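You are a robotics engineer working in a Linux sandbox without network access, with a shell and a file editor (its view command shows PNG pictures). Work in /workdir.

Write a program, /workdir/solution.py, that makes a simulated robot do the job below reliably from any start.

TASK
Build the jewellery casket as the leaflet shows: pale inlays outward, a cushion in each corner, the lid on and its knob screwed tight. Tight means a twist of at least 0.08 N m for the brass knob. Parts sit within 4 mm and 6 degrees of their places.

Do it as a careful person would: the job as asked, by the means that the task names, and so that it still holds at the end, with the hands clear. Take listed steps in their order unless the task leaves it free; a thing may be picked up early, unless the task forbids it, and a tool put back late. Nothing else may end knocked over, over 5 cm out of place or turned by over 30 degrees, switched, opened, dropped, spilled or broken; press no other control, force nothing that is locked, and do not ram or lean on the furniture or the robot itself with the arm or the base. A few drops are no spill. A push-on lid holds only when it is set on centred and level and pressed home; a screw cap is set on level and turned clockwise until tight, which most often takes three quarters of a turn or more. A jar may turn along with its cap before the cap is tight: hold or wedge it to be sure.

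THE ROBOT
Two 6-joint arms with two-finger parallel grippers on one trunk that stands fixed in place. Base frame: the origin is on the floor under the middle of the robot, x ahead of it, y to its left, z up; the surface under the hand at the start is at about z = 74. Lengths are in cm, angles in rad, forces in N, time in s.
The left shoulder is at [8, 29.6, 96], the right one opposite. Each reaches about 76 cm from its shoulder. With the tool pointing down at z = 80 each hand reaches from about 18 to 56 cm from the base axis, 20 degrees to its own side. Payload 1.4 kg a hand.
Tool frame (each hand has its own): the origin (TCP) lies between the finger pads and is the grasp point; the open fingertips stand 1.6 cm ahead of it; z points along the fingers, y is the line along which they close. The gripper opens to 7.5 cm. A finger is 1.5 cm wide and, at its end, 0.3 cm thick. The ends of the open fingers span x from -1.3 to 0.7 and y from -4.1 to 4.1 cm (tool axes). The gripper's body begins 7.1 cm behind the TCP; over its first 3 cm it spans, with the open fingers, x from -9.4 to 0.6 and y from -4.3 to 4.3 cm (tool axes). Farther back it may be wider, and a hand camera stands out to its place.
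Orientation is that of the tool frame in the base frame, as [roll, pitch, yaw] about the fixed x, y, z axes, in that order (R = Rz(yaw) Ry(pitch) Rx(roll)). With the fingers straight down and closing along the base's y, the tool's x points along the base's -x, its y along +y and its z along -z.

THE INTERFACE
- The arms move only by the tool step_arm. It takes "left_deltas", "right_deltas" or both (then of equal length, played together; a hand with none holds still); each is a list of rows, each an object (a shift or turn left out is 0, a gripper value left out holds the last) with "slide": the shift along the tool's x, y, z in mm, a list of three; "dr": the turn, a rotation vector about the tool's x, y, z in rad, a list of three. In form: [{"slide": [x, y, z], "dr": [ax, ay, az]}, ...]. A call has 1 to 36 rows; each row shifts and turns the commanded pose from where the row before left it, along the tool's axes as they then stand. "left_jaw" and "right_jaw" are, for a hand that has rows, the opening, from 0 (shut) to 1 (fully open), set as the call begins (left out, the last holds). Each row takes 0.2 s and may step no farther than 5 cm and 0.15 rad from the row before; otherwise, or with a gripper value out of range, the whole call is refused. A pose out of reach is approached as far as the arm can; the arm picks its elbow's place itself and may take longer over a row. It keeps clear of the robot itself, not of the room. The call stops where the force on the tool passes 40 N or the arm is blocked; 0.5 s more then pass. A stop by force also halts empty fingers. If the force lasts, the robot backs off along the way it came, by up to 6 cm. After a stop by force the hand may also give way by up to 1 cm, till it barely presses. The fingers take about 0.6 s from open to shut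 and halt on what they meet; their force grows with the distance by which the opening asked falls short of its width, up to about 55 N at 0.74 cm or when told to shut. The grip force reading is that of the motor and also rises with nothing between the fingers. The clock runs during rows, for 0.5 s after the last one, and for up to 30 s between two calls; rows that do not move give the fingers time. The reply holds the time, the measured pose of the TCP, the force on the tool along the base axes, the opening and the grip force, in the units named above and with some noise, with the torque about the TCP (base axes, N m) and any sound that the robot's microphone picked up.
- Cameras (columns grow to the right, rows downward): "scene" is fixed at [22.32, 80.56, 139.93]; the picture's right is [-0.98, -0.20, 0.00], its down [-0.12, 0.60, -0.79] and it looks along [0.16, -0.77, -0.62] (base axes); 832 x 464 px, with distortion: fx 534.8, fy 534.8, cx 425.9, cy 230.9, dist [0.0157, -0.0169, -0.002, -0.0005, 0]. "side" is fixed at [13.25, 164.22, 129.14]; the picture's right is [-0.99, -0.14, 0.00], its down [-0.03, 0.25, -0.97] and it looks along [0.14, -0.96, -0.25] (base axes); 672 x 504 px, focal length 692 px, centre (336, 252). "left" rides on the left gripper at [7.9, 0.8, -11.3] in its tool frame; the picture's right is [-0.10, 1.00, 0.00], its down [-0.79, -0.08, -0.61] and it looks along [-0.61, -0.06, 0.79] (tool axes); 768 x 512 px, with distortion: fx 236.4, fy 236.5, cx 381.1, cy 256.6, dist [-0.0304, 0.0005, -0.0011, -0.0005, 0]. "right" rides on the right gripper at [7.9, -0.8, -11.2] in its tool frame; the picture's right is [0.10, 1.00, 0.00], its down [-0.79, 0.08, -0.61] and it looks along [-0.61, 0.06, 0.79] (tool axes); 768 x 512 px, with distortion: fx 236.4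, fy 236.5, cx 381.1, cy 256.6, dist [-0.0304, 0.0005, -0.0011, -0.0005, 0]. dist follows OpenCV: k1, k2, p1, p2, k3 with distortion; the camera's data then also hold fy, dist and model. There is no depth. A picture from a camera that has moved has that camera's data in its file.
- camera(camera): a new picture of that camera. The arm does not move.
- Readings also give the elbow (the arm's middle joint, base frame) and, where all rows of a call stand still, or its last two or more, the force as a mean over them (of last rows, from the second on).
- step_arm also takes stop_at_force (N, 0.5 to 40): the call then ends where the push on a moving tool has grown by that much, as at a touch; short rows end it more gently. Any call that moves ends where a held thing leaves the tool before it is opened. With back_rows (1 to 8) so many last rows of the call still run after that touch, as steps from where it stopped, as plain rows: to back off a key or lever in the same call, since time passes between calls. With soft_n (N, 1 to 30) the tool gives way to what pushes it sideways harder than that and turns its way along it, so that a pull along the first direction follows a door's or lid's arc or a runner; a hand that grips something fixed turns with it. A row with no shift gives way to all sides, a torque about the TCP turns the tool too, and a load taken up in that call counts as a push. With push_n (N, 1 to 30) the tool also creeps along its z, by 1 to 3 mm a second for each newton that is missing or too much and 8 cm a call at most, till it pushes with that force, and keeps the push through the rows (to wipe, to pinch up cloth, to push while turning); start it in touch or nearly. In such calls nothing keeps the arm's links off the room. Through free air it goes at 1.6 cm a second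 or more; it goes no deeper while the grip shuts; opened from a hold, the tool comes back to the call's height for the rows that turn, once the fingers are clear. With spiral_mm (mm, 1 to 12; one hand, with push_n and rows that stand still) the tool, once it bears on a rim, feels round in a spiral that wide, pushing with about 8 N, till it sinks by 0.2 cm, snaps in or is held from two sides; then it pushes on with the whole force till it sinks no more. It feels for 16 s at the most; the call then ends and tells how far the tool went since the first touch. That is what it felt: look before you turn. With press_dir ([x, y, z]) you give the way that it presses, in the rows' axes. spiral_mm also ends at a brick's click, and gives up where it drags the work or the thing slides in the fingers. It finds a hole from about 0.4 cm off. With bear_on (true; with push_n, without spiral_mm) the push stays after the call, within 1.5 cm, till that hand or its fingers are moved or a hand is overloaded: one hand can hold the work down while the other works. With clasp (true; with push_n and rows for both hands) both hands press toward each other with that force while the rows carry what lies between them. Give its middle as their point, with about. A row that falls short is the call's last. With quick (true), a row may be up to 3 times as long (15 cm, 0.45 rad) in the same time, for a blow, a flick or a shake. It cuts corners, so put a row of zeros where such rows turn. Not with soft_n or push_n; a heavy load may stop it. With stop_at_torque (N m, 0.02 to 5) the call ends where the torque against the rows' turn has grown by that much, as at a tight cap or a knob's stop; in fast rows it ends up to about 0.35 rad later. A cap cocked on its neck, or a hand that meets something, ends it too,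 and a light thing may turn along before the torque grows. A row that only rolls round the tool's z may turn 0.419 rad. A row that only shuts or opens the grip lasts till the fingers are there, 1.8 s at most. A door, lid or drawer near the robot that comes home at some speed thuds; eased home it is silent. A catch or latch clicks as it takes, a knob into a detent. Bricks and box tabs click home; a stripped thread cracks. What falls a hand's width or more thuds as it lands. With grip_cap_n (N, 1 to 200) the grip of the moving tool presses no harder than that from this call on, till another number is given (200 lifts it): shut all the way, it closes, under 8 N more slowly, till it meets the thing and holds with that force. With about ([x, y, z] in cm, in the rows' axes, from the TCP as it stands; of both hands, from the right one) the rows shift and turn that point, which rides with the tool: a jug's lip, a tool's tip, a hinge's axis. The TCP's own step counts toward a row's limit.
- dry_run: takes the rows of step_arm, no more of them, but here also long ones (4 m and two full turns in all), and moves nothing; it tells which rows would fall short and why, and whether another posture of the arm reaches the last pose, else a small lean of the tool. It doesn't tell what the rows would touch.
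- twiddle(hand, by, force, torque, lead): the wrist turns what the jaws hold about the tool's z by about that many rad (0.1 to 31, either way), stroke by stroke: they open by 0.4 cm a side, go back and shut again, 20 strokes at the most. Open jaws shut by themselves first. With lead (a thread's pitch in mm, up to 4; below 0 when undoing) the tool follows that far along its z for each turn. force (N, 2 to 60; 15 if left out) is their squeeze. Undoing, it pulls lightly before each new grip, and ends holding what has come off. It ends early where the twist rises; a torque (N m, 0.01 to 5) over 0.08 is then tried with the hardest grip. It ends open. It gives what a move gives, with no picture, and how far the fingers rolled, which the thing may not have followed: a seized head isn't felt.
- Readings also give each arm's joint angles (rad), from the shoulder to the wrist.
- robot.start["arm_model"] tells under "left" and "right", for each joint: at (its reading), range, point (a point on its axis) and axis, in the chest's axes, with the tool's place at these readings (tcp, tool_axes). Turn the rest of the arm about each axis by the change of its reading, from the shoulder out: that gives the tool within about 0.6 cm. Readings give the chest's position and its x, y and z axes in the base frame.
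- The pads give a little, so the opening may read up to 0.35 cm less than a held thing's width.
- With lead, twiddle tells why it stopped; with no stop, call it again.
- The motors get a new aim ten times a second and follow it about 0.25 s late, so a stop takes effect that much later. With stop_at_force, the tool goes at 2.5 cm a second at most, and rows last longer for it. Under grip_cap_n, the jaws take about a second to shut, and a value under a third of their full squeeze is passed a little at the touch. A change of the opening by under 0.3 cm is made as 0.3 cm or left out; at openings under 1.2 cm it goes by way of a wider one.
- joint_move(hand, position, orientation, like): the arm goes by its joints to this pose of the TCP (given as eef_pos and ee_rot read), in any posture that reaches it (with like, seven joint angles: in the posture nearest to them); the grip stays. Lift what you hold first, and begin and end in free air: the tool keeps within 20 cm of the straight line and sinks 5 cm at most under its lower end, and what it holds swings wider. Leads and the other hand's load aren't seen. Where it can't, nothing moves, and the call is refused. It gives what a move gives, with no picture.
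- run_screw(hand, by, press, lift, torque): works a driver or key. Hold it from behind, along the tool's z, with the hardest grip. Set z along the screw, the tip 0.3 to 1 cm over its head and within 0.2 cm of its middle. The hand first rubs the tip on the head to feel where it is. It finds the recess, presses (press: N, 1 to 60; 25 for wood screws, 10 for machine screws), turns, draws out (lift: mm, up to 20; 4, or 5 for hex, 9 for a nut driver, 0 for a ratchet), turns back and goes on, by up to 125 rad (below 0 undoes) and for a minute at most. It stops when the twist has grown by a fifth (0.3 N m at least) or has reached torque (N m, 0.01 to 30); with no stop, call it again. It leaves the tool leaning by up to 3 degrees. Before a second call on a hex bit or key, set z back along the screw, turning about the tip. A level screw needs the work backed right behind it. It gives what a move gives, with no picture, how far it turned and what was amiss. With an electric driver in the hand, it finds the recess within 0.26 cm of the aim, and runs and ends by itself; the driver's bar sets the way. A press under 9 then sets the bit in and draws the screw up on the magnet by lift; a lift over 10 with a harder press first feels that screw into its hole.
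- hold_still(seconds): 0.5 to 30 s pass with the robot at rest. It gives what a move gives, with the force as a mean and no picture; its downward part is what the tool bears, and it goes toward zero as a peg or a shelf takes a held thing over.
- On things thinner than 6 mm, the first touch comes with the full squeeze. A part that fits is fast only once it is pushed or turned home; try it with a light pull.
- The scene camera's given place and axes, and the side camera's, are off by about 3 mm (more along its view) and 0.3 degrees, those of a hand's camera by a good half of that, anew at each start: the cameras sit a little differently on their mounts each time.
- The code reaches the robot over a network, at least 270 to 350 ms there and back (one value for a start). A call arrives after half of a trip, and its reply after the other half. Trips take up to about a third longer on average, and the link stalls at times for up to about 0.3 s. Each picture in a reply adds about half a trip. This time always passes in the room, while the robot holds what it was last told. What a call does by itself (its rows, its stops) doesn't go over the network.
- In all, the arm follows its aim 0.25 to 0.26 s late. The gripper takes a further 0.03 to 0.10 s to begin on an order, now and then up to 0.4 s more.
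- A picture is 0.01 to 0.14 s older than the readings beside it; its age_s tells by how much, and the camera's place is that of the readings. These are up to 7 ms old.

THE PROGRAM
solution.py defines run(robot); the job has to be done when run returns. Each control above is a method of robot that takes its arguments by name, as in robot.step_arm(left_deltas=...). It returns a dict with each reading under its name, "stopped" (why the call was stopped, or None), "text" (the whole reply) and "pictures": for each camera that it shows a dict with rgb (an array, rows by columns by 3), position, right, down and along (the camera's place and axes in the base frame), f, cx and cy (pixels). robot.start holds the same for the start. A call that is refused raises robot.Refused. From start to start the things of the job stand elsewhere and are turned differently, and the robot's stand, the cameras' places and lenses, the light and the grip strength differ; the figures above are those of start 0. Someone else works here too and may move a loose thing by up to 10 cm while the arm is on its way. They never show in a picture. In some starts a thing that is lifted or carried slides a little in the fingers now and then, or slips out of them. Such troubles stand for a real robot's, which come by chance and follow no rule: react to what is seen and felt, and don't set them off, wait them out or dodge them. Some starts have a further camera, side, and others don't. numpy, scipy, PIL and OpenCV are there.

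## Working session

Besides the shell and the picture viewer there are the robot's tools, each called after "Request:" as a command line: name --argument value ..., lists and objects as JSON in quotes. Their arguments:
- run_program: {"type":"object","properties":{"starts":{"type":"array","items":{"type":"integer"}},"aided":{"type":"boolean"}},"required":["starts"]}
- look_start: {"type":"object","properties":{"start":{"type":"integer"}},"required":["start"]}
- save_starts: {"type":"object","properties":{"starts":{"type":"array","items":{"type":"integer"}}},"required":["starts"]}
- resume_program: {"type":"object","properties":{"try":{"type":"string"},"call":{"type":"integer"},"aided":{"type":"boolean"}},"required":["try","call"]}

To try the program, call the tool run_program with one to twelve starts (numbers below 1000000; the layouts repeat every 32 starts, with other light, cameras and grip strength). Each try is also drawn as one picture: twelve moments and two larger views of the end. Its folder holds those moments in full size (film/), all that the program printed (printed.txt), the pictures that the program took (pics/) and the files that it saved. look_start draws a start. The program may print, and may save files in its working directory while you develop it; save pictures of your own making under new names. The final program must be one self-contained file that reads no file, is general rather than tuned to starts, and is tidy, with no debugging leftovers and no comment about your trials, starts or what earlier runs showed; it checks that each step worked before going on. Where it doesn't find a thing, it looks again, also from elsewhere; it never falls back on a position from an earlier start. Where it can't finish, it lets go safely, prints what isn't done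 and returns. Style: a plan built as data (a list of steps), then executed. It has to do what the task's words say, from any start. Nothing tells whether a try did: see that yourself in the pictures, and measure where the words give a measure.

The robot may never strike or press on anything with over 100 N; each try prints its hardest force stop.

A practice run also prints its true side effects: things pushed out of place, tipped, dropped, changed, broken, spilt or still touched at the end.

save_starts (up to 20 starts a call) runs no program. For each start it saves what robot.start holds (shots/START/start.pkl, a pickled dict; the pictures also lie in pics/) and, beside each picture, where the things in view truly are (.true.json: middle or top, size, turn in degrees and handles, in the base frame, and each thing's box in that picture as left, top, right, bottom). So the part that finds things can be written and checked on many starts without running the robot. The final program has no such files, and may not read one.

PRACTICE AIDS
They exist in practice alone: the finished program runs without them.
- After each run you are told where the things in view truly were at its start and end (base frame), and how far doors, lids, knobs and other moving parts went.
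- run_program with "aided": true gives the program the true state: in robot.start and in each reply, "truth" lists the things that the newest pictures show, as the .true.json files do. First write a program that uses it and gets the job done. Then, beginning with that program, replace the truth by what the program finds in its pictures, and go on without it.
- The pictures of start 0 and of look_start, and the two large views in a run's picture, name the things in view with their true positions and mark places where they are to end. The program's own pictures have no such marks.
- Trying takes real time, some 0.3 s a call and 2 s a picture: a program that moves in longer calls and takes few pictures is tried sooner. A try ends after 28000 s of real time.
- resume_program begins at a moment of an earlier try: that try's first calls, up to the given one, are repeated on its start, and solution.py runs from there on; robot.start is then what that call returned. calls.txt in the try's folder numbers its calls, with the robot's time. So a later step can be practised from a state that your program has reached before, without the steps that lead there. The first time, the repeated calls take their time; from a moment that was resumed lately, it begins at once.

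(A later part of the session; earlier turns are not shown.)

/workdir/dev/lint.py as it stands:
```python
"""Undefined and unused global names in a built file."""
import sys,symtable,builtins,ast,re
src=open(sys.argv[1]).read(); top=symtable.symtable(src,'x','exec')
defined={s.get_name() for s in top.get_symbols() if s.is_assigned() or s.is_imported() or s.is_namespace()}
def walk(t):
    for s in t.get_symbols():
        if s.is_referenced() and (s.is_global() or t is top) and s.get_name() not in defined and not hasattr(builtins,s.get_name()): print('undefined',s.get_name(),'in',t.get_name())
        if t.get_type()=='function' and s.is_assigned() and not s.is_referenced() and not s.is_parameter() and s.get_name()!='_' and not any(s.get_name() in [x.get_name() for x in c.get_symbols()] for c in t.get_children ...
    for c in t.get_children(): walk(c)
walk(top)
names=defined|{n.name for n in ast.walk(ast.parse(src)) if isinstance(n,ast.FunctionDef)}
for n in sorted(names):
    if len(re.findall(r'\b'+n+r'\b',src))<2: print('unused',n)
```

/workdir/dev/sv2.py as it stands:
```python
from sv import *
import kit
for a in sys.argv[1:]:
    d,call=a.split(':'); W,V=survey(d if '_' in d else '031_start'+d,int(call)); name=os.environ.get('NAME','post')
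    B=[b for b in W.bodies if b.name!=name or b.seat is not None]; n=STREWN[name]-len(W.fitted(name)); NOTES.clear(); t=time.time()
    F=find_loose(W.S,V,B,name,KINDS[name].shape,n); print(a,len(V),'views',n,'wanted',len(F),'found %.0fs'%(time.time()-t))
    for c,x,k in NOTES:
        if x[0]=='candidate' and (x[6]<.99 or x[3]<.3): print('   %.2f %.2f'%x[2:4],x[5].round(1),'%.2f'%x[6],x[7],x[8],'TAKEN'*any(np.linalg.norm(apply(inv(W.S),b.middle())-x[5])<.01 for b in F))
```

```bash
cd /workdir; cat src/find.py
```

```text
from itertools import islice, product
from see import *

# ---------------------------------------------------------------- finding things

STREWN = {'cushion': 4, 'knob': 1, 'post': 4}


def kit_as_laid_out(S):
    """The bench at S with the panels and dividers in their rack and the lid on its rest."""
    names = ('long panel',) * 2 + ('short panel',) * 2 + ('long divider',) + ('cross divider',) * 2
    racked = [Body(name, shape, S @ frame((RACK_X - k * RACK_PITCH, RACK_Y, MAT_Z)), True)
              for k, (name, shape) in enumerate(zip(names, RACKED))]
    return [Body('table', TABLE_TOP, S), Body('bench', BENCH, S, True), *racked, Body('lid', LID, S @ frame(LID_REST), True)]


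def find_bench(view):
    """The bench frame as a fixed camera sees it, or None."""
    ground = np.c_[grid(np.arange(-26, 18, 1.5), np.arange(-42, 43, 1.5))]
    length, mat, _, _ = cast(kit_as_laid_out(np.eye(4)), 1e3 * Z, np.c_[ground, np.full(len(ground), MAT_Z - 1e3)])
    P = np.c_[ground, 1e3 + length * (MAT_Z - 1e3)]
    want = np.stack([np.select([mat == FELT, mat == TABLE], [1, -1], -0.3),
                     np.select([mat == VELVET, mat == WALNUT], [6, -3], 0)], 1)
    maps = cv2.GaussianBlur(felt_and_velvet(view), (0, 0), 2)
    maps = np.pad(maps[1:-1, 1:-1], ((1, 1), (1, 1), (0, 0))).astype(np.float32)

    def pose(x):
        return frame((x[0], x[1], 0), rz(x[2]))

    def score(x):
        return (view.sample(view.project(apply(pose(x), P))[None], maps)[0] * want).sum()

    best = max(grid(np.arange(30, 72, 2.5), np.arange(-25, 26, 2.5), (-0.15, 0, 0.15)), key=score)
    for step in (1, 0.5, 0.2):
        best = max(best + grid(*[np.arange(-2, 3) * step * unit_ for unit_ in (1, 1, 0.04)]), key=score)
    bodies = kit_as_laid_out(pose(best))
    view.T = view.told
    share, count = align(view, [view], bodies, bodies[1:], [1, 1, 1, 0.01, 0.01, 0.01], (10, 6, 3, 2))
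    S = view.told @ inv(view.T) @ pose(best)
    eye = view.told[:3, 3]
    centre = eye + (apply(S, MAT_Z * Z) - eye) * (MAT_Z - eye[2]) / (apply(S, MAT_Z * Z) - eye)[2]
    return pose((*centre[:2], heading(S))) if share > 0.45 and count > 200 else None


def ramp(x, zero, one):
    return np.clip((x - zero) / (one - zero), 0, 1)


def ground(S, P):
    """Height of the table, the mat or the casket's base under points."""
    x, y, _ = apply(inv(S), P).T
    on_mat = (x > MAT_X[0]) & (x < MAT_X[1]) & (np.abs(y) < MAT_Y)
    return np.select([(np.abs(x) < 7.2) & (np.abs(y) < 9.6), on_mat], [FLOOR_Z, MAT_Z], TABLE_Z)


def flat_level(S, P):
    """The height at which a cushion with its middle at P lies flat; None if it may lean on an edge there."""
    inner, outer = (ground(S, P + turned([(radius, 0)])) for radius in (0.9, 2.7))
    return inner.min() if inner.min() == outer.max() else None


def clues(view, bodies):
    """At half size: how far each pixel speaks for an unknown post, cushion, knob or paper, and its known depth."""
    h, w = view.h // 2, view.w // 2
    uv = grid(np.arange(h), np.arange(w))[:, ::-1] * 2 + 0.5
    free = ~view.mask[:2 * h:2, :2 * w:2]
    depth, mat = np.zeros((h, w), np.float32), np.full((h, w), UNKNOWN)
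    depth[free], hit, _, normal = cast(bodies, view.T[:3, 3], view.rays(uv[free.ravel()]))
    mat[free] = np.where(np.isin(hit, (BEECH, MAPLE)) & (normal[:, 2] < 0.5) | (hit == STEEL), WALNUT, hit)
    level = np.log(cv2.resize(view.rgb[:2 * h, :2 * w], (w, h), interpolation=cv2.INTER_AREA) + 8.)
    if (mat == FELT).sum() < 200:
        return np.zeros((h, w, 5), np.float32)
    level -= np.median(level[mat == FELT], 0)
    red, yellow, light = level[..., 0] - level[..., 1], level[..., 1] - level[..., 2], level.mean(2)

    def near(*materials):
        return cv2.dilate(np.isin(mat, materials).astype(np.uint8), np.ones((3, 3)))

    velvet = ramp(red - yellow, 0.6, 0.9)
    dark = np.maximum(ramp(light - 1.5 * red, -0.45, -0.85), 1 - near(TABLE, BEECH, MAPLE, PAPER, UNKNOWN))
    brass = ramp(yellow - 0.8 * red + 0.15 * np.minimum(light + 0.3, 0), 0.03, 0.2) * ramp(red, 0.05, 0.15)
    walnut = ramp(red, 0.1, 0.22) * ramp(red + yellow, 0.1, 0.25) * (1 - velvet) * dark
    walnut *= 1 - brass * ramp(light, -0.8, -0.4)
    paper = ramp(yellow + red, 0.2, 0.08) * ramp(red, 0.05, 0.1) * ramp(light, -0.6, -0.3)
    # Walnut may gleam, so what is darker than the table or the paper behind it is no sign against a post.
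    bare = np.maximum(ramp(light, 0.05, 0.4), 1 - near(TABLE, PAPER))
    maps = [match * (1 - near(material)) * (1 - 0.3 * near(PAPER, UNKNOWN)) - (1 - match) * doubt for match, material, doubt
            in ((walnut, WALNUT, bare), (velvet, VELVET, 1), (brass, BRASS, 0.4), (paper, UNKNOWN, 1))]
    return np.dstack([*maps, depth]).astype(np.float32)


def support(sights, P, kind):
    """From -1 to 1: how well the views agree that the points are filled by that kind of thing."""
    flat, total, weight = P.reshape(-1, 3), 0, 0.8
    for view, maps in sights:
        C = apply(inv(view.T), flat)
        u, v = np.round((view.pixels(C).T - 0.5) / 2).astype(int)
        inside = (u >= 0) & (v >= 0) & (u < maps.shape[1]) & (v < maps.shape[0]) & (np.abs(C[:, 0]) < 2 * C[:, 2])
        found = maps[v * inside, u * inside]
        seen = inside & (found[:, -1] > C[:, 2] - 0.3)
        total, weight = total + found[:, kind] * seen, weight + seen * np.maximum(np.abs(found[:, kind]), 0.3)
    return (total / weight).reshape(P.shape[:-1])


def find_leaflet(S, views, bodies):
    """The leaflet, where its lower part shows as paper against the table."""
    sights = [(view, clues(view, bodies)) for view in views]
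    sheet = grid((0,), np.arange(-20, 21, 2.), (0.4, 1, 2, 4, 7, 10))

    def pose(x):
        return S @ frame((x[0], x[1], TABLE_Z), rz(x[2]) @ ry(LEAFLET_LEAN))

    def best_of(options):
        return options[support(sights, np.array([apply(pose(x), points) for x in options]), 3).dot(weight).argmax()]

    around = np.vstack([grid((0,), (-23, -22, 22, 23), (0.4, 1, 2, 4, 7, 10)),
                        grid((-1, -2), np.arange(-20, 21, 2.), (0,)) @ ry(LEAFLET_LEAN)])
    points, weight = np.vstack([sheet, around]), np.r_[np.ones(len(sheet)), -np.ones(len(around))]
    best = best_of(grid(np.arange(13, 28, 1.), np.arange(-21, 22, 3.), np.arange(-0.4, 0.41, 0.05)))
    for step in (1, 0.4):
        best = best_of(best + grid(*[np.arange(-3, 4) * step * scale for scale in (0.6, 1.2, 0.03)]))
    return Body('leaflet', LEAFLET, pose(best))


def candidates(S, sights, bodies, name):
    """Yields the likeliest poses of unknown things of that name, each with a score."""
    cell, heights = 0.3, np.arange(0.8, 6, 0.7)
    table = next(b.T for b in bodies if b.name == 'table')
    area = grid((TABLE_EDGE - 1, 24), (-48, 48), (0,))
    lo, hi = np.sort(np.vstack([area, apply(inv(S) @ table, area)]), 0)[[0, -1]]
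    xs, ys = np.arange(max(lo[0], 16.6 - S[0, 3]), hi[0], cell), np.arange(lo[1], hi[1], cell)
    P = apply(S, grid(xs, ys, (0,)))
    P[:, 2] = ground(S, P)
    P, layers = P.reshape(len(xs), len(ys), 3), {}

    def filled(points, least=-1):
        """For each place on the ground, the mean support at these points about it."""
        total = 0
        for x, y, z in points:
            k = np.abs(heights - z).argmin()
            if k not in layers:
                layer = support(sights, P + heights[k] * Z, ('post', 'cushion', 'knob').index(name))
                for leaflet in (b for b in bodies if b.name == 'leaflet'):
                    behind, along, _ = np.moveaxis(apply(inv(leaflet.T), P + heights[k] * Z), -1, 0)
                    layer[(behind > -0.5) & (np.abs(along) < 21)] = -0.3
                layers[k] = np.pad(cv2.blur(layer.astype(np.float32), (3, 3)), 16)
            i, j = 16 + round(x / cell), 16 + round(y / cell)
            total = total + layers[k][i:i + len(xs), j:j + len(ys)].clip(least)
        return total / len(points)

    if name == 'post':
        poses = [np.eye(4)] + [frame(z * Z, rz(yaw) @ ry(tilt * DEG)) @ frame(-3.3 * Z)
                               for z, tilt in ((POST_HALF, 90), (1.9, 90), (2.5, 60))
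                               for yaw in np.arange(12 if tilt == 90 else 24) * np.pi / 12]
        core, around = grid((0,), (0,), (1.5, 2.5, 3.5, 4.5, 5.5)), grid((0,), (-1.9, 1.9), (1.5, 3.5, 5.5))
        scores = [np.minimum(filled(apply(T, core[:3])), filled(apply(T, core[2:]))) - 0.1 * (T[2, 3] > 1 or T[2, 2] > 0.1)
                  - filled(np.vstack([apply(T, around), apply(T, around @ rz(np.pi / 2))[3:]]), 0) for T in poses]
        scores[0] += 0.2
    else:
        inner, outer, levels = (1.5, 3.6, (0.8, 2.2)) if name == 'cushion' else (0.8, 2.4, (1.5, 2.2))
        poses = [np.eye(4)]
        scores = [filled(turned([(r, z) for r in (inner / 2, inner) for z in levels])[::5])
                  - filled(turned([(outer, z) for z in levels])[::4], 0)]
    borne = (apply(inv(table), P)[..., 0] > TABLE_EDGE + 0.3) | (P[..., 2] > TABLE_Z)
    scores = np.array([cv2.GaussianBlur(score, (0, 0), 1) for score in scores]) * borne
    while scores.max() > 0.05:
        k, i, j = np.unravel_index(scores.argmax(), scores.shape)
        yield frame(P[i, j], S[:3, :3]) @ poses[k], scores.max()
        reach = {'post': 3.4 if k else 2, 'cushion': 3.8, 'knob': 2.5}[name]
        scores[:, np.linalg.norm(P - P[i, j], axis=2) < reach] = 0


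def overlaps(body, others):
    """Whether the core of a body would lie inside, right against or under any of the others."""
    bounds = body.shape.bounds
    core = apply(body.T, bounds.mean(0) + grid(*[(-0.3, 0, 0.3)] * 3) * np.maximum(bounds[1] - bounds[0], 2.4))
    inside = any((b.shape.material(apply(inv(b.T), core)) != AIR).mean() > 0.2 for b in others)
    sky = body.middle() + 100 * Z
    return inside or (cast(others, sky, core[core[:, 2] > body.middle()[2] - 0.01] - sky)[0] < 1).mean() > 0.2


def grounded(S, body):
    """Whether a body reaches down to the ground."""
    P = apply(body.T, body.shape.P)
    return (P[:, 2] - ground(S, P)).min() < 0.9


def upright(T):
    return T[2, 2] > 0.9


def resting_poses(S, body):
    """The ways that a thing which was only roughly found may lie."""
    T = body.T
    if body.name == 'post' and not upright(T):
        along, middle = unit(T[:3, 2] * (1, 1, 0)), body.middle()
        levels = np.unique(ground(S, middle + turned([(1.2, 0)])))
        lifts = (0, 0.15, 0.35, 0.6) if apply(inv(S), middle)[0] > MAT_X[1] else (0,)
        return [T] + [frame((*middle[:2], level + POST_HALF + 2.1 * lift), rz(np.arctan2(way[1], way[0]) + yaw) @ ry(np.pi / 2 - lift))
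                      @ frame(-POST_TALL / 2 * Z) for level, way, yaw, lift in product(levels, (along, -along), (-0.1, 0, 0.1), lifts)
                      if lift < 0.2 or way[0] > 0.5]
    rim = apply(T, turned([(3.2, 0)]))
    if body.name != 'cushion':
        return [frame((*T[:2, 3], z), T[:3, :3]) @ frame(R=rz(a)) for z in set(ground(S, (rim + T[:3, 3]) / 2))
                for a in (np.arange(4) * np.pi / 8 if body.name == 'post' else (0,))]
    fall = ((ground(S, rim).mean() - ground(S, rim))[:, None] * (rim - T[:3, 3])).sum(0)
    leans = [T]
    if fall.any():
        leans.append(frame(np.r_[T[:2, 3], 74.8], expm(0.4 * unit(np.cross(Z, fall))) @ T[:3, :3]))
    return [lean @ frame(R=rz(a)) for lean in leans for a in np.arange(5) * np.pi / 10]


def turn_by_grooves(post, views, bodies, evidence):
    """Turns a post about its axis by quarters till its grooves are where the views have uneven faces.

    The evidence from earlier views is a vector toward the grooved faces; the post keeps the sum in its own frame.
    """
    across, others = (-0.66, 0.66, -0.24, 0, 0.24), [b for b in bodies if b is not post]
    patches = [(grid((-POST_HALF,), across, np.arange(2, 5.8, 0.6)), -X), (grid((-0.74, -0.66), across, (POST_TALL,)), Z)]
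    turns = [post.T @ frame(R=rz(k * np.pi / 2)) for k in range(4)]
    for T, view, (patch, normal) in product(turns, views, patches):
        P, eye = apply(T, patch), view.T[:3, 3]
        facing = unit(eye - P.mean(0)) @ T[:3, :3] @ normal
        if facing > 0.2 and view.shows(P).all() and (cast(others, eye, P - eye)[0] > 1).all():
            uv, rim = view.project(P), np.abs(patch[:, 1]) > 0.5
            tones = tone(view.sample(uv[None])[0])
            middle = [tones[patch[:, 1] == a].mean(0) - tones[rim].mean(0) for a in across[2:]]
            size = np.linalg.norm(uv[patch[:, 1] == across[0]] - uv[patch[:, 1] == across[1]], axis=1).mean()
            uneven = ramp(np.linalg.norm(middle, axis=1).mean(), 0.02, 0.25) - 0.25
            evidence = evidence - ramp(size, 3, 15) * facing * uneven * T[:3, 0]
    post.T = min(turns, key=lambda T: evidence @ T[:3, :2] @ (1, 1))
    post.grooves = (evidence @ post.T[:3, :3]).clip(-1, 0) * (1, 1, 0)


def onto_button(cushion, view, bodies, reach=1.0):
    """Shifts a cushion in the plane of its top till its brass button is where a view has it; tells whether it has."""
    top = grid(*[np.arange(-reach, reach + 0.01, 0.05)] * 2, (CUSHION_TALL + 0.14,))
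    rings = turned([(0.08, 0), (0.17, 0), (0.62, 0)])[::5]
    P, eye = apply(cushion.T, top), view.T[:3, 3]
    top = top[view.shows(P) & (cast([b for b in bodies if b is not cushion], eye, P - eye)[0] > 1)]
    if not len(top):
        return False
    colours = np.log(view.sample(view.project(apply(cushion.T, top[:, None] + rings))) + 8)
    pallor = colours[..., 1] - colours[..., 0]
    contrast = pallor[:, :16].mean(1) - np.sort(pallor[:, 16:], 1)[:, -2]
    weight = (contrast - 0.6 * contrast.max()).clip(0) * (np.linalg.norm(top - top[contrast.argmax()], axis=1) < 0.4)
    note('button', contrast.max(), 10 * top[contrast.argmax(), :2])  # dev
    if contrast.max() > 0.25:
        cushion.T = cushion.T @ frame(weight @ top * (1, 1, 0) / weight.sum())
    return contrast.max() > 0.25


def shifts(span, step=0.15):
    return grid(*[np.arange(-span, span + 0.01, step)] * 2, (0,))


def stand_on_ground(S, body, views, bodies, sigma):
    """Finds whether a thing that stands near the edge of the mat is on it or beside it."""
    T, fits = body.T, []
    if set(ground(S, T[:3, 3] + turned([(1.5, 0)]))) == {TABLE_Z, MAT_Z}:
        for level in TABLE_Z, MAT_Z:
            best_fit(body, views, bodies, [frame((*T[:2, 3], level), T[:3, :3])], shifts(1.35), sigma)
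            borne = level in ground(S, body.T[:3, 3] + turned([(0.15, 0)]))
            fits.append((borne, agreement(body, views, bodies)[0][0], body.T))
        note('levels', [(f[0], round(f[1]), apply(inv(S), f[2][:3, 3])) for f in fits])  # dev
        body.T = max(fits, key=lambda fit: fit[:2])[2]


def refine(S, body, views, bodies, starts=None, span=0.3):
    """Fits a strewn thing to the views, from the best of some poses and of shifts within a span."""
    views = [view for view in views if view.shows(apply(body.T, grid(*body.shape.bounds.T))).any()]
    sigma = {'post': [0.4, 0.4, 0.03, 0.004, 0.004, 0.3] if upright(body.T) else [0.3, 0.3, 0.5, 0.12, 0.12, 0.05],
             'cushion': [0.5, 0.5, 0.3, 0.2, 0.2, 0.3], 'knob': [0.4, 0.4, 0.03, 0.02, 0.02, 0.01]}[body.name]
    evidence = body.T[:3, :3] @ body.grooves
    best_fit(body, views, bodies, starts or [body.T], shifts(span), sigma, 5)
    if body.name != 'cushion' and upright(body.T):
        stand_on_ground(S, body, views, bodies, sigma)
    if body.name == 'post':
        turn_by_grooves(body, views, bodies, evidence)
        align(body, views, bodies, [body], sigma, (2,))
    if body.name == 'cushion':
        level = flat_level(S, body.middle())
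        if level:
            flat = [frame((*body.middle()[:2], level), rz(heading(body.T) + turn)) for turn in (-0.3, 0, 0.3)]
            best_fit(body, views, bodies, flat, shifts(0.9), [0.3, 0.3, 0.01, 0.003, 0.003, 0.3], 2)
    body.merit = merit(body, views, bodies)


def find_loose(S, views, bodies, name, shape, count):
    """Up to so many things of that name that the views show and that are not among the bodies yet."""
    sights, found = [(view, clues(view, bodies)) for view in views], []
    for T, score in islice(candidates(S, sights, bodies, name), 2 * count + 7):
        body = Body(name, shape, T)
        if score < 0.1 or len(found) >= count and score + 0.8 < found[count - 1][0]:
            break
        known = bodies + [b for _, b in found]
        refine(S, body, views, known + [body], resting_poses(S, body), 1.35)
        note('candidate', name, score, body.merit, body.grooves, apply(inv(S), body.middle()), body.T[2, 2], grounded(S, body), overlaps(body, known))  # dev
        if body.merit > 0.04 and grounded(S, body) and not overlaps(body, known):
            found = sorted(found + [(score + 2.5 * body.merit, body)], key=lambda f: -f[0])
    return [body for _, body in found[:count]]
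```

```bash
cd /workdir; sed -i 's/^def shifts(span/def offsets(span/; s/\bshifts(\(span\|[0-9]\)/offsets(\1/g' src/*.py; grep -n "shifts(\|offsets(" src/*.py; grep -n "offsets" src/*.py | wc -l; cd dev; timeout 500 python sv2.py 2022:21 2>&1 | tail -30
```

```text
src/find.py:253:def offsets(span, step=0.15):
src/find.py:262:            best_fit(body, views, bodies, [frame((*T[:2, 3], level), T[:3, :3])], offsets(1.35), sigma)
src/find.py:275:    best_fit(body, views, bodies, starts or [body.T], offsets(span), sigma, 5)
src/find.py:285:            best_fit(body, views, bodies, flat, offsets(0.9), [0.3, 0.3, 0.01, 0.003, 0.003, 0.3], 2)
src/work.py:403:        best_fit(lid, views, world.bodies, starts, offsets(2, 0.2), [0.2, 0.2, 0.2, 0.03, 0.03, 0.03])
src/work.py:499:    best_fit(world.bench, [view], [world.table, world.bench], starts, offsets(1.2, 0.3), sigma)
16
2022:21 5 views 4 wanted 4 found 10s
   0.52 0.38 [14.6 -8.9 75.2] 0.07 True False TAKEN
```

```bash
cd /workdir; cat src/plan.py; cat src/room.py; cat src/kit.py
```

```text
from dataclasses import dataclass, replace
from scipy.optimize import linear_sum_assignment
from hand import *

# ---------------------------------------------------------------- the kinds of parts


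@dataclass
class Kind:
    """How one kind of part is held and where it goes."""
    shape: Shape
    seats: list       # its places in the bench frame
    turns: int        # in how many ways, turned about z, it sits alike
    pinches: list     # tool poses in its own frame
    width: float      # between the fingers
    opening: float    # of the fingers as they come and go
    gates: list       # height above the seat at which it enters, the parts that take it there, and where
    force: float = 200
    thin: bool = False

    def fits(self, gap):
        """Whether fingers that stand so far apart can be holding it."""
        return max(0.8 * self.width - 0.25, 0.15) < gap < self.width + 0.6


def pinches(places, yaws, pitches, pad=(0, 0, 1.0)):
    """Tool poses that bring a point of the pads to those places, leant about the closing line."""
    return [frame(place, downward(yaw * DEG, pitch * DEG)) @ frame(-np.array(pad))
            for place in places for yaw in yaws for pitch in pitches]


def both_ways(*angles):
    return [sense * angle for sense in (-1, 1) for angle in angles]


def board(shape, seats, turns, offsets, depth, host, *more_gates):
    """A panel or divider: pinched by its faces near the top and let down into grooves at both ends."""
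    thick, long, tall = shape.bounds[1]
    return Kind(shape, [frame((x, y, FLOOR_Z), rz(yaw * DEG)) for x, y, yaw in seats], turns,
                pinches([(0, y, tall - depth) for y in offsets], (-90, 90), range(-30, 41, 10)), 2 * thick,
                2 * thick + 1.6, [(PANEL_TALL, host, [(0, -long), (0, long)]), *more_gates], thin=True)


PAD = frame(1.0 * Z)
SQUARE, ROUND = range(0, 360, 90), range(0, 360, 30)
KINDS = {
    'post': Kind(POST, [frame((a * HOLE_X, b * HOLE_Y, FLOOR_Z - TENON_TALL), rz(k * np.pi / 2))
                        for k, (a, b) in enumerate(CORNERS)], 1,
                 pinches([(POST_TALL - 2.2) * Z], SQUARE, range(-30, 41, 5))
                 + pinches([(POST_TALL - 1.6) * Z], SQUARE, both_ways(45, 50, *range(55, 136, 10)), (0, 0, 1.45))
                 + pinches([(POST_TALL - 1.3) * Z], SQUARE, (-30, -15), (0.7, 0, 1.3))
                 + pinches([3.6 * Z], SQUARE, both_ways(90), (0, 0, 2.0))
                 + pinches([2.5 * Z], SQUARE, both_ways(*range(100, 131, 5)), (0, 0, 1.45)),
                 2 * POST_HALF, 3.3, [(TENON_TALL, None, [])]),
    'long panel': board(LONG_PANEL, [(HOLE_X, 0, 180), (-HOLE_X, 0, 0)], 1, (-4, 0, 4), 1.3, 'post'),
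    'short panel': board(SHORT_PANEL, [(0, -HOLE_Y, 90), (0, HOLE_Y, -90)], 1, (-2, 0, 2), 1.3, 'post'),
    'long divider': board(LONG_DIVIDER, [(0, 0, 0)], 2, (-4.4, 0, 4.4), 0.9, 'short panel'),
    'cross divider': board(CROSS_DIVIDER, [(0, -SLOT_Y, 90), (0, SLOT_Y, 90)], 2, (-2.6, -1.5, 1.5, 2.6), 0.8,
                           'long panel', (DIVIDER_TALL, 'long divider', [(0, 0)])),
    'cushion': Kind(CUSHION, [frame((a * 2.7, b * 5.22, FLOOR_Z)) for a, b in CORNERS], 4,
                    pinches([(CUSHION_TALL - 0.6) * Z], SQUARE, range(-30, 41, 10), (0, 0, 1.35))
                    + pinches([(CUSHION_TALL - 0.6) * Z], SQUARE, (-35, -20), (1.1, 0, 1.35)),
                    4.3, 6.2, [(2.9, None, [])], force=8),
    'lid': Kind(LID, [frame((RIM_Z - LID_PLUG) * Z)], 2,
                [H for pitch in range(0, 41, 5) for H in
                 pinches([(LID_TOP + 0.1 + 0.004 * pitch) * Z], ROUND, [pitch], (min(0.025 * pitch, 0.5), 0, 1.6))],
                0.44, 2.0, [(LID_PLUG, 'post', [(a * HOLE_X, b * HOLE_Y) for a, b in CORNERS])]),
    'knob': Kind(KNOB, [frame((RIM_Z - LID_PLUG + LID_TOP) * Z)], 12,
                 pinches([1.85 * Z], ROUND, range(0, 41, 10), (0, 0, 1.1)),
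                 2.4, 3.8, [(STUD_TOP - LID_TOP, 'lid', [(0, 0)])], force=20),
}
KINDS['lid with knob'] = replace(KINDS['lid'], pinches=[frame(LID_TOP * Z) @ H for H in KINDS['knob'].pinches],
                                 width=2.4, opening=3.8, force=25)

# ---------------------------------------------------------------- choosing hand, pinch and place

# Where the casket's base is best worked on, and the point of the bench frame that the mat's weight bears on.
WORK_PLACE, MAT_MIDDLE = (46, 4), (-3, 1, 0)


@dataclass
class Move:
    """A hand takes a body by a pinch to a target: a seat if final, else a spot to take it anew from."""
    hand: Hand
    body: Body
    grasp: int
    target: np.ndarray
    final: bool

    @property
    def pinch(self):
        return KINDS[self.body.name].pinches[self.grasp]


def strain(hand, T):
    """How near to its limits the arm is with the tool at T; infinite beyond them."""
    q = hand.joints_for(T, np.zeros(6), 2)
    spare = np.minimum(q - hand.chain.limits[:, 0], hand.chain.limits[:, 1] - q)
    spare[2] = q[2] - 0.33
    distance = body_distance(hand.chain.forward(q)) if spare.min() > 0.07 else 0
    return ((0.12 / spare) ** 2).sum() + max(0, 2.5 - distance) ** 2 if distance > 0.6 else np.inf


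def leant(hand, T, pivot, angle):
    """A board at T, leant toward the arm about the line along it through a point of its own."""
    away = np.sign(T[:2, 0] @ (T[:2, 3] - hand.chain.base[:2]))
    return T @ frame(pivot, ry(-away * angle)) @ frame(-pivot)


def stance(hand, kind, T, pinch, heights, pivot):
    """The least lean at which the hand has the part so high above T, and the strain at it."""
    for lean in np.arange(0, 29 if kind.thin else 1, 2) * DEG:
        tool = leant(hand, T, pivot, lean) @ pinch
        if hand.chain.inverse(tool)[2] > -0.4:
            total = strain(hand, shifted(tool, max(heights) * Z))
            if total < (2.2 if kind.thin else 12):
                return lean, total + strain(hand, shifted(tool, min(heights) * Z))
    return 0, np.inf


def skewed(T, pinch, angle):
    """The pose into which closing fingers turn a part at T if they come turned by that angle about the vertical."""
    pad = (T @ pinch @ PAD)[:3, 3]
    return frame(pad, rz(angle)) @ frame(-pad) @ T


def ratings(hands, body, T, final=False, skew=0):
    """For each hand and pinch, how awkward it is to hold the body at T."""
    world, kind = hands[0].world, KINDS[body.name]
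    others, own, wide = world.cloud(T[:3, 3], [body]), apply(T, body.shape.P), kind.opening + 2 * abs(skew)
    heights = (kind.gates[0][0] * (body.name == 'cushion'), kind.gates[0][0] + 0.8) if final else (0, 1.5)
    costs = np.full((len(hands), len(kind.pinches)), np.inf)
    for j, pinch in enumerate(kind.pinches):
        if (T @ pinch)[2, 2] > -0.45:
            continue
        pose = skewed(T, pinch, skew)
        tool = shifted(pose @ pinch, (heights[0] + 0.7 * (heights[0] > 0)) * Z)
        for i, hand in enumerate(hands):
            lean, cost = stance(hand, kind, pose, pinch, heights, np.zeros(3) if final else pinch[:3, 3])
            if final and body.name == 'knob':
                cost += strain(hand, T @ frame(R=rz(-45 * DEG)) @ pinch)
            costs[i, j] = cost + lean / DEG * (0.8 if final else 0.3)
        if np.isfinite(costs[:, j]).any():
            room, above = world.room(tool, kind.width, wide - 0.7 * final, others)
            room = min(room, world.room(tool, wide, wide, own)[0] + 0.2 * (body.name != 'cushion'))
            aside = np.hypot(*(pinch @ PAD)[:2, 3]) * (0.15 * kind.thin + 1.5 * (body.name in STREWN))
            looking_away = ramp(tool[:2, 0] @ (world.S[:2, 3] - tool[:2, 3]), 0, 20)
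            costs[:, j] += (6 * (1 + tool[2, 2]) + aside + 1.5 * looking_away + (0.5 / room) ** 2
                            if room > 0.15 and above > 0.1 else np.inf)
    return costs


def picking_costs(hands, body):
    """The ratings for taking a part as it lies; a strewn one is taken askew if it cannot well be taken squarely."""
    best = None
    for skew in np.array((0, -12, 12, -24, 24, -36, 36) if body.name in STREWN else (0,)) * DEG:
        costs = ratings(hands, body, body.T, skew=skew) + 8 * abs(skew)
        for hand, j in body.barred:
            costs[hands.index(hand), j] = np.inf
        if best is None or costs.min() < best.min():
            best, body.skew = costs, skew
        if best.min() < 9:
            break
    return best


def free_spots(world, body, rests, count=3):
    """Poses on bare felt, apart from each other, where a part can be set down in one of the given ways."""
    cell, cloud = 0.5, apply(inv(world.S), world.cloud(world.S[:3, 3], [body], 60))
    xs, ys = np.arange(MAT_X[0], MAT_X[1], cell), np.arange(-MAT_Y, MAT_Y, cell)
    free = np.pad(np.ones((len(xs) - 2, len(ys) - 2), np.uint8), 1)
    for x, y, z in cloud[cloud[:, 2] > MAT_Z + 0.3]:
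        cv2.circle(free, (round((y - ys[0]) / cell), round((x - xs[0]) / cell)), round(0.25 * (z - MAT_Z) / cell), 0, -1)
    for b in (b for b in world.bodies if b is not body and b.name in ('lid', 'bench')):
        half = (7.2, 9.6) if b.name == 'bench' else b.shape.bounds[1, :2]
        corners = apply(inv(world.S) @ b.T, np.c_[np.array(CORNERS) * half, np.zeros(4)])
        cv2.fillConvexPoly(free, np.round((corners[:, 1::-1] - (ys[0], xs[0])) / cell).astype(np.int32), 0)
    clear = np.pad(cell * cv2.distanceTransform(free, cv2.DIST_L2, 5), 40)
    P, poses = apply(world.S, grid(xs, ys, (MAT_Z,))).reshape(len(xs), len(ys), 3), []
    for rest in rests:
        cells = np.unique(np.round(apply(rest, body.shape.P)[:, :2] / cell).astype(int) + 40, axis=0)
        room = np.min([clear[i:i + len(xs), j:j + len(ys)] for i, j in cells], 0)
        worth = np.where(room > 1.1, np.minimum(room, 3.5), -99) - 0.06 * np.hypot(P[..., 0] - 38, P[..., 1])
        for _ in range(count):
            if worth.max() > -50:
                spot = P[np.unravel_index(worth.argmax(), worth.shape)]
                poses.append(frame(spot, world.S[:3, :3]) @ rest)
                worth[np.linalg.norm(P - spot, axis=2) < 9] = -99
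    return poses


def standing_spots(world, body):
    turn = 360 // min(KINDS[body.name].turns, 4)
    return free_spots(world, body, [frame(R=rz(yaw * DEG)) for yaw in range(0, turn, 45)])


def lying_spots(world, post):
    """Poses of a fallen post on bare felt with the same face up."""
    roll = max(SQUARE, key=lambda angle: (post.T[:3, :3] @ rz(-angle * DEG))[2] @ -X)
    return free_spots(world, post, [frame(POST_HALF * Z, rz(yaw * DEG) @ ry(np.pi / 2) @ rz(roll * DEG)) @ frame(-3.5 * Z)
                                    for yaw in range(0, 360, 30)])


def detour(hands, body, picking, placing):
    """The first leg of the best way to a seat by way of one or two new holds, or None."""
    world, goals = hands[0].world, [(costs, 0) for costs in placing]
    for spots in (standing_spots, lying_spots)[:1 + (body.name == 'post' and not upright(body.T))]:
        poses = spots(world, body)
        stops = [ratings(hands, body, T) for T in poses]
        goals += [(costs, min((costs + goal).min() + rest for goal, rest in goals) + 3) for costs in stops]
        totals = np.array([picking + costs + rest for costs, rest in goals[len(goals) - len(poses):]])
        if np.isfinite(totals).any():
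            k, i, j = np.unravel_index(totals.argmin(), totals.shape)
            return Move(hands[i], body, j, poses[k], False)
    return None


def free_seats(world, name):
    """The seats of that kind that are still empty, the farthest first."""
    seats = [world.S @ seat for seat in KINDS[name].seats]
    return sorted((T for T in seats if all(apart(T, b.seat)[0] > 1 for b in world.fitted(name))), key=lambda T: -T[0, 3])


def choose(hands, bodies):
    """The next move for one of these parts of a kind, or None if none can be brought nearer its seat."""
    if not bodies:
        return None
    world, name = hands[0].world, bodies[0].name
    turns = [frame(R=rz(2 * np.pi * k / KINDS[name].turns)) for k in range(KINDS[name].turns)]
    seats = [[T @ turn for turn in turns] for T in free_seats(world, name)]
    picking = np.array([picking_costs(hands, body) for body in bodies])
    placing = np.array([[ratings(hands, bodies[0], T, True) for T in turned_ways] for turned_ways in seats])
    totals = placing[:, None] + picking[None, :, None]
    leaning = [name == 'cushion' and not flat_level(world.S, b.middle()) for b in bodies]
    best = np.where(leaning, np.inf, totals.min((2, 3, 4)))
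    stuck = np.isinf(picking).all((1, 2))
    pairs = zip(*linear_sum_assignment(np.minimum(best, 25) + 25 * stuck))
    for s, b in sorted(pairs, key=lambda pair: best[pair] < 25 or upright(bodies[pair[1]].T)):
        note('choose', name, s, b, best)  # dev
        if best[s, b] < 25:
            k, i, j = np.unravel_index(totals[s, b].argmin(), totals[s, b].shape)
            return Move(hands[i], bodies[b], j, seats[s][k], True)
        move = None if stuck[b] else detour(hands, bodies[b], picking[b], placing[s])
        if move:
            return move
    return None


def shelve(hands, body):
    """A move that stands the part on bare felt, or None."""
    return detour(hands, body, picking_costs(hands, body), [0])


def working_shift(world):
    """How far the mat has still to be slid for all on it to be in easy reach."""
    x, y, _ = world.S[:3, 3]
    nearer = x - WORK_PLACE[0]
    if nearer < -4.5:
        return 2.8 * X
    return np.array([-nearer, np.clip(WORK_PLACE[1] - y, 0.4 * nearer, 1.2 * nearer), 0]) * (nearer > 2.5)


def in_the_way(world, shift):
    """The loose parts that the mat would shove or drag off the table as it slides by that much."""
    def swept(body):
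        x, y, _ = apply(inv(world.S) @ body.T, body.shape.P).T
        return shift[0] < 0 and (x.min() < MAT_X[0] + 6 or y.max() > MAT_Y - 1) or shift[0] > 0 and x.max() > MAT_X[1]

    return [b for b in world.parts() if not world.rides(b) and swept(b)]


def best_haul(hands, shift):
    """The hand, and its pose on the holed strip, that slides the mat by that much most easily and most squarely."""
    world, options = hands[0].world, []
    cloud = world.cloud(apply(world.S, STRIP_X * X), [world.bench], 30)
    for pinch in pinches([(STRIP_X, y, STRIP_Z - 0.35) for y in np.arange(-7.5, 9.1, 1.5)], (-90, 90), (-20, -10, 0, 10, 20)):
        T = world.S @ pinch
        room, above = world.room(T, 2.8, 4.4, cloud)
        askew = np.cross(T[:3, 3] - apply(world.S, MAT_MIDDLE), unit(shift))[2]
        if room > 0.25 and above > 0.1:
            options += [(sum(strain(hand, shifted(T, d)) for d in (0 * Z, 3 * Z, shift, shift + 3 * Z)) / 2
                         + (askew / 4) ** 2 + (0.6 / room) ** 2 + 12 * (1 + T[2, 2]), hand, T) for hand in hands]
    cost, hand, T = min(options, key=lambda option: option[0], default=(np.inf, None, None))
    note('haul', cost, hand and hand.side, hand and apply(inv(world.S), T[:3, 3]), hand and T[:3, 0], shift)  # dev
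    if np.isinf(cost):
        raise Trouble('no hand can get hold of the mat')
    return hand, T
from find import *
from arm import *

# ---------------------------------------------------------------- room for the hand

# The gripper's plate, its body, the camera and the camera's bracket, in the tool frame.
HOUSING = np.array([box((-9.4, 0.8), 5, (-10.1, -5.7))[:2], box((-8.4, 0.8), 4, (-20, -10))[:2],
                    box((5.7, 10.1), 3, (-13.5, -9.1))[:2], box((0, 8), 2, (-13, -10.5))[:2]])
# The points of the hand that the controller keeps away from the robot's own body.
GUARDED = np.array([(9.4, 0, -11.3), (7.9, 0, -15), (-8.6, 0, -11), *grid((-9.4, 0), (-5.2, 5.2), (-4.3,)),
                    *grid((0,), (-3.5, 3.5), (1.5,))])


def hand_corners(gap):
    """The outermost points of the hand, in the tool frame."""
    fingers = [grid(s[1:3], side * (gap / 2 + s[3:]), s[:1]) for s in FINGER for side in (-1, 1)]
    return np.vstack(fingers + [grid(*bounds.T) for bounds in HOUSING])


def outside(excess):
    """Signed distance from a box, given how far points lie beyond it along each axis."""
    return np.linalg.norm(np.maximum(excess, 0), axis=-1) + np.minimum(excess.max(-1), 0)


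def hand_distance(P, shut, wide):
    """How far points in the tool frame are from the hand while its gap goes from shut to wide."""
    x, y, z = P[:, 0], np.abs(P[:, 1]), P[:, 2]
    least, most, inner, outer = (np.interp(-z, -FINGER[:, 0], column) for column in FINGER.T[1:])
    excess = np.stack([np.maximum(0.7 * (least - x), x - most), np.maximum(z - FINGER[0, 0], FINGER[-1, 0] - z),
                       np.maximum(shut / 2 + inner - y, y - wide / 2 - outer)], 1)
    housing = np.maximum(HOUSING[:, :1] - P, P - HOUSING[:, 1:])
    return np.minimum(outside(excess), 0.6 * outside(housing).min(0))


def body_distance(T):
    """About how far a hand at T is from being held back by the platform or an arm's foot."""
    x, y, z = apply(T, GUARDED).T
    return min(outside(np.c_[x - 17.1, np.abs(y) - 46, z - 86.2]).min(),
               outside(np.c_[np.hypot(x - 6, np.abs(y) - 30) - 6.7, z - 103]).min())


class World:
    """What is known of the bench and of the things on it."""

    def __init__(self, S):
        self.S, self.bodies = S, [*kit_as_laid_out(S), Body('platform', PLATFORM, np.eye(4))]
        self.table, self.bench = self.bodies[:2]
        self.hands, self.scene, self.doubted = [], None, []

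    def parts(self):
        return [b for b in self.bodies if b.name not in ('table', 'bench', 'platform', 'leaflet')]

    def rides(self, body):
        """Whether a part stands safely on the mat."""
        x, y, _ = apply(inv(self.S), body.middle())
        return apply(body.T, body.shape.P)[:, 2].min() > MAT_Z - 0.5 and MAT_X[0] + 0.9 < x < MAT_X[1] and abs(y) < MAT_Y - 0.3

    def move_bench(self, S):
        """Takes note that the mat has come to lie at S, with all that rides on it."""
        for body in filter(self.rides, self.parts()):
            body.T, body.barred = S @ inv(self.S) @ body.T, []
            body.seat = None if body.seat is None else S @ inv(self.S) @ body.seat
        self.S = self.bench.T = S

    def loose(self, name):
        return [b for b in self.bodies if b.name == name and b.seat is None]

    def fitted(self, name):
        return [b for b in self.bodies if b.name == name and b.seat is not None]

    def ceiling(self):
        """A height at which a hand passes over all the parts that stand about."""
        parts = [b for b in self.parts() if all(b is not hand.held for hand in self.hands)]
        return 1.6 + max([RIM_Z] + [b.T[2, 3] + b.shape.bounds[1, 2] + 0.8 * (b.shape is LID) + 1.8 * (b.name == 'lid with knob')
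                                    for b in parts if b.T[2, 2] > 0.5])

    def cloud(self, about, without=(), within=25):
        """Points on whatever stands near a place."""
        P = np.vstack([apply(b.T, b.shape.P) for b in self.bodies if b not in without])
        return P[(np.linalg.norm(P[:, :2] - about[:2], axis=1) < within) & (P[:, 2] > TABLE_Z + 0.5)]

    def room(self, T, shut, wide, cloud):
        """The least distance of the hand from things as it comes straight down to T, and from the ground."""
        corners = apply(T, hand_corners(wide))
        lo, hi = corners.min(0) - 1.2, corners.max(0) + 1.2
        cloud = cloud[(cloud > lo).all(1) & (cloud[:, :2] < hi[:2]).all(1)]
        P = np.vstack([apply(inv(T), cloud[cloud[:, 2] - lift > lo[2]] - lift * Z) for lift in (0, 1.2, 2.4, 3.6, 5)])
        return hand_distance(P, shut, wide).min(initial=1.2), (corners[:, 2] - ground(self.S, corners)).min()
from solid import *

# ---------------------------------------------------------------- the kit
# The bench frame has its origin on the floor under the middle of the casket's base.

TABLE_Z, MAT_Z, FLOOR_Z, RIM_Z = 74.0, 75.1, 76.7, 81.7
TABLE_EDGE, MAT_X, MAT_Y = -24.7, (-20.5, 11.5), 37.0
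HOLE_X, HOLE_Y, SLOT_Y = 5.6, 8.0, 2.6
POST_HALF, POST_TALL, TENON_TALL = 0.89, 6.25, 1.25
PANEL_HALF, PANEL_TALL, DIVIDER_HALF, DIVIDER_TALL = 0.35, 5.0, 0.2, 3.4
STRIP_X, STRIP_Z, STRIP_HOLES = -15.5, 76.4, (-7.5, -2.0, 3.5, 9.0)
RACK_X, RACK_PITCH, RACK_Y, RACK_Z = 8.4, 4.3, 24.5, 76.08
LID_REST, LID_PLUG, LID_TOP, STUD_TOP = (3.7, -25.0, 76.5), 0.62, 1.28, 2.0
CUSHION_TALL = 2.8
CORNERS = ((1, 1), (-1, 1), (-1, -1), (1, -1))


def panel_shape(half_length, grooves):
    """Lies along y with its inlay facing -x and its origin in the middle of its lower edge."""
    voids = [box((0.06, 1), (y - 0.255, y + 0.255), 9) for y in grooves]
    return Shape(cut(box(PANEL_HALF, half_length, (0, PANEL_TALL), WALNUT), *voids)
                 + [box((-PANEL_HALF, -0.3), half_length - 1.58, (1.76, 3.27), MAPLE)])


def divider_shape(half_length, slots, slot_z):
    voids = [box(1, (y - 0.255, y + 0.255), slot_z) for y in slots]
    return Shape(cut(box(DIVIDER_HALF, half_length, (0, DIVIDER_TALL), MAPLE), *voids))


# A post has its origin at the tip of its tenon and its grooves in the faces toward -x and -y.
POST = Shape(cut(box(POST_HALF, POST_HALF, (TENON_TALL, POST_TALL), WALNUT),
                 box((-2, -0.5), 0.4, 9), box(0.4, (-2, -0.5), 9))
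             + [box(0.43, 0.43, (0, TENON_TALL), WALNUT)], 0.3)
LONG_PANEL = panel_shape(7.44, (-SLOT_Y, SLOT_Y))
SHORT_PANEL = panel_shape(5.04, (0,))
LONG_DIVIDER = divider_shape(7.88, (-SLOT_Y, SLOT_Y), (1.67, 9))
CROSS_DIVIDER = divider_shape(5.48, (0,), (-9, 1.73))
RACKED = (LONG_PANEL, LONG_PANEL, SHORT_PANEL, SHORT_PANEL, LONG_DIVIDER, CROSS_DIVIDER, CROSS_DIVIDER)
LID = Shape([box(4.6, 7.0, (0, LID_PLUG), WALNUT), box(6.76, 9.19, (LID_PLUG, LID_TOP), WALNUT),
             box(4.21, 6.6, (LID_TOP - 0.05, LID_TOP), MAPLE)])
CUSHION = Shape([box(*half, (0, CUSHION_TALL), VELVET) for half in ((2.1, 1.1), (1.1, 2.1), (1.75, 1.75))],
                skins=[turned([(2.05, 0), (2.17, 0.3), (2.17, 2.55), (2.0, 2.85)], 3.3)])
KNOB = Shape([box(*half, (1.3, 2.5), BRASS) for half in ((1.15, 0.55), (0.55, 1.15), (0.9, 0.9))]
             + [box(0.55, 0.55, (0, 1.3), BRASS)],
             skins=[turned([(1.22, 1.32), (1.22, 2.24), (0.85, 2.6), (0.36, 2.85)]), turned([(0.7, 0), (0.7, 1.32)])])
# The leaflet has its origin in the middle of its lower edge and leans back toward +x.
LEAFLET = Shape([box((0, 2), 21.2, (0, 30.5), PAPER)], 0.2)
LEAFLET_LEAN = 28 * DEG
# The shelf that the robot's arms stand on, in the base frame.
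PLATFORM = Shape([box((-8, 16.5), 46, (80, 85.3), STEEL)], 0.4)


def bench_shape():
    """The mat, and what is fixed on it: base, cleats, holed strip and rack."""
    boxes = [box(MAT_X, MAT_Y, (TABLE_Z, 75.03), BEECH),
             box((MAT_X[0] + 0.74, MAT_X[1] - 0.74), MAT_Y - 0.73, (74.5, 75.15), FELT)]
    holes = [box((a * HOLE_X - 0.47, a * HOLE_X + 0.47), (b * HOLE_Y - 0.47, b * HOLE_Y + 0.47), 99)
             for a, b in CORNERS]
    boxes += cut(box(7.19, 9.59, (MAT_Z, FLOOR_Z), WALNUT), *holes)
    boxes.append(box(5.0, 6.9, (FLOOR_Z - 0.1, FLOOR_Z), VELVET))
    for a in (-1, 1):
        boxes += [box((a * 7.27, a * 8.25), 4.99, (MAT_Z, 75.87), BEECH),
                  box(3.49, (a * 9.67, a * 10.65), (MAT_Z, 75.87), BEECH)]
    holes = [box((STRIP_X - 0.48, STRIP_X + 0.48), (y - 0.48, y + 0.48), 99) for y in STRIP_HOLES]
    boxes += cut(box((STRIP_X - 1.41, STRIP_X + 1.41), (-8.91, 10.41), (MAT_Z, STRIP_Z), BEECH), *holes)
    for k, shape in enumerate(RACKED):
        middle, half = np.array([RACK_X - k * RACK_PITCH, RACK_Y]), shape.bounds[1, :2]
        outer, inner = half + (0.54, 0.6), half + 0.05
        boxes += cut(box(*zip(middle - outer, middle + outer), (MAT_Z, RACK_Z), BEECH),
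                     box(*zip(middle - inner, middle + inner), 99))
    return Shape(boxes)


BENCH = bench_shape()
# The table, in the frame in which the bench is first found.
TABLE_TOP = Shape([box((TABLE_EDGE, 150), 150, (70, TABLE_Z), TABLE)])
```

```bash
cd /workdir; grep -n "scatter" src/*.py; sed -i 's/^def offsets(span/def scatter(span/; s/\boffsets(\(span\|[0-9]\)/scatter(\1/g' src/find.py src/work.py; grep -n "scatter(" src/*.py | wc -l; python build.py v/built.py && python dev/lint.py v/built.py | head -30
```

```text
6
2425 lines
unused local side in gripper_solids
unused local others in outline
unused local step in find_bench
unused local step in find_leaflet
unused local core in candidates
unused local around in candidates
unused local outer in candidates
unused local rim in turn_by_grooves
unused local tones in turn_by_grooves
unused local T in route
unused local ball in solids
unused local tall in board
unused local clear in free_spots
unused local roll in lying_spots
unused local turns in choose
unused local T in choose
unused local swept in in_the_way
unused local askew in best_haul
unused local worth in fit_held
unused local axis in best_stroke
unused local cloud in best_stroke
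unused local hand in best_stroke
unused local pinch in best_stroke
unused local axis in poses
unused local guess in track_bench
unused local count in track_bench
unused run
```

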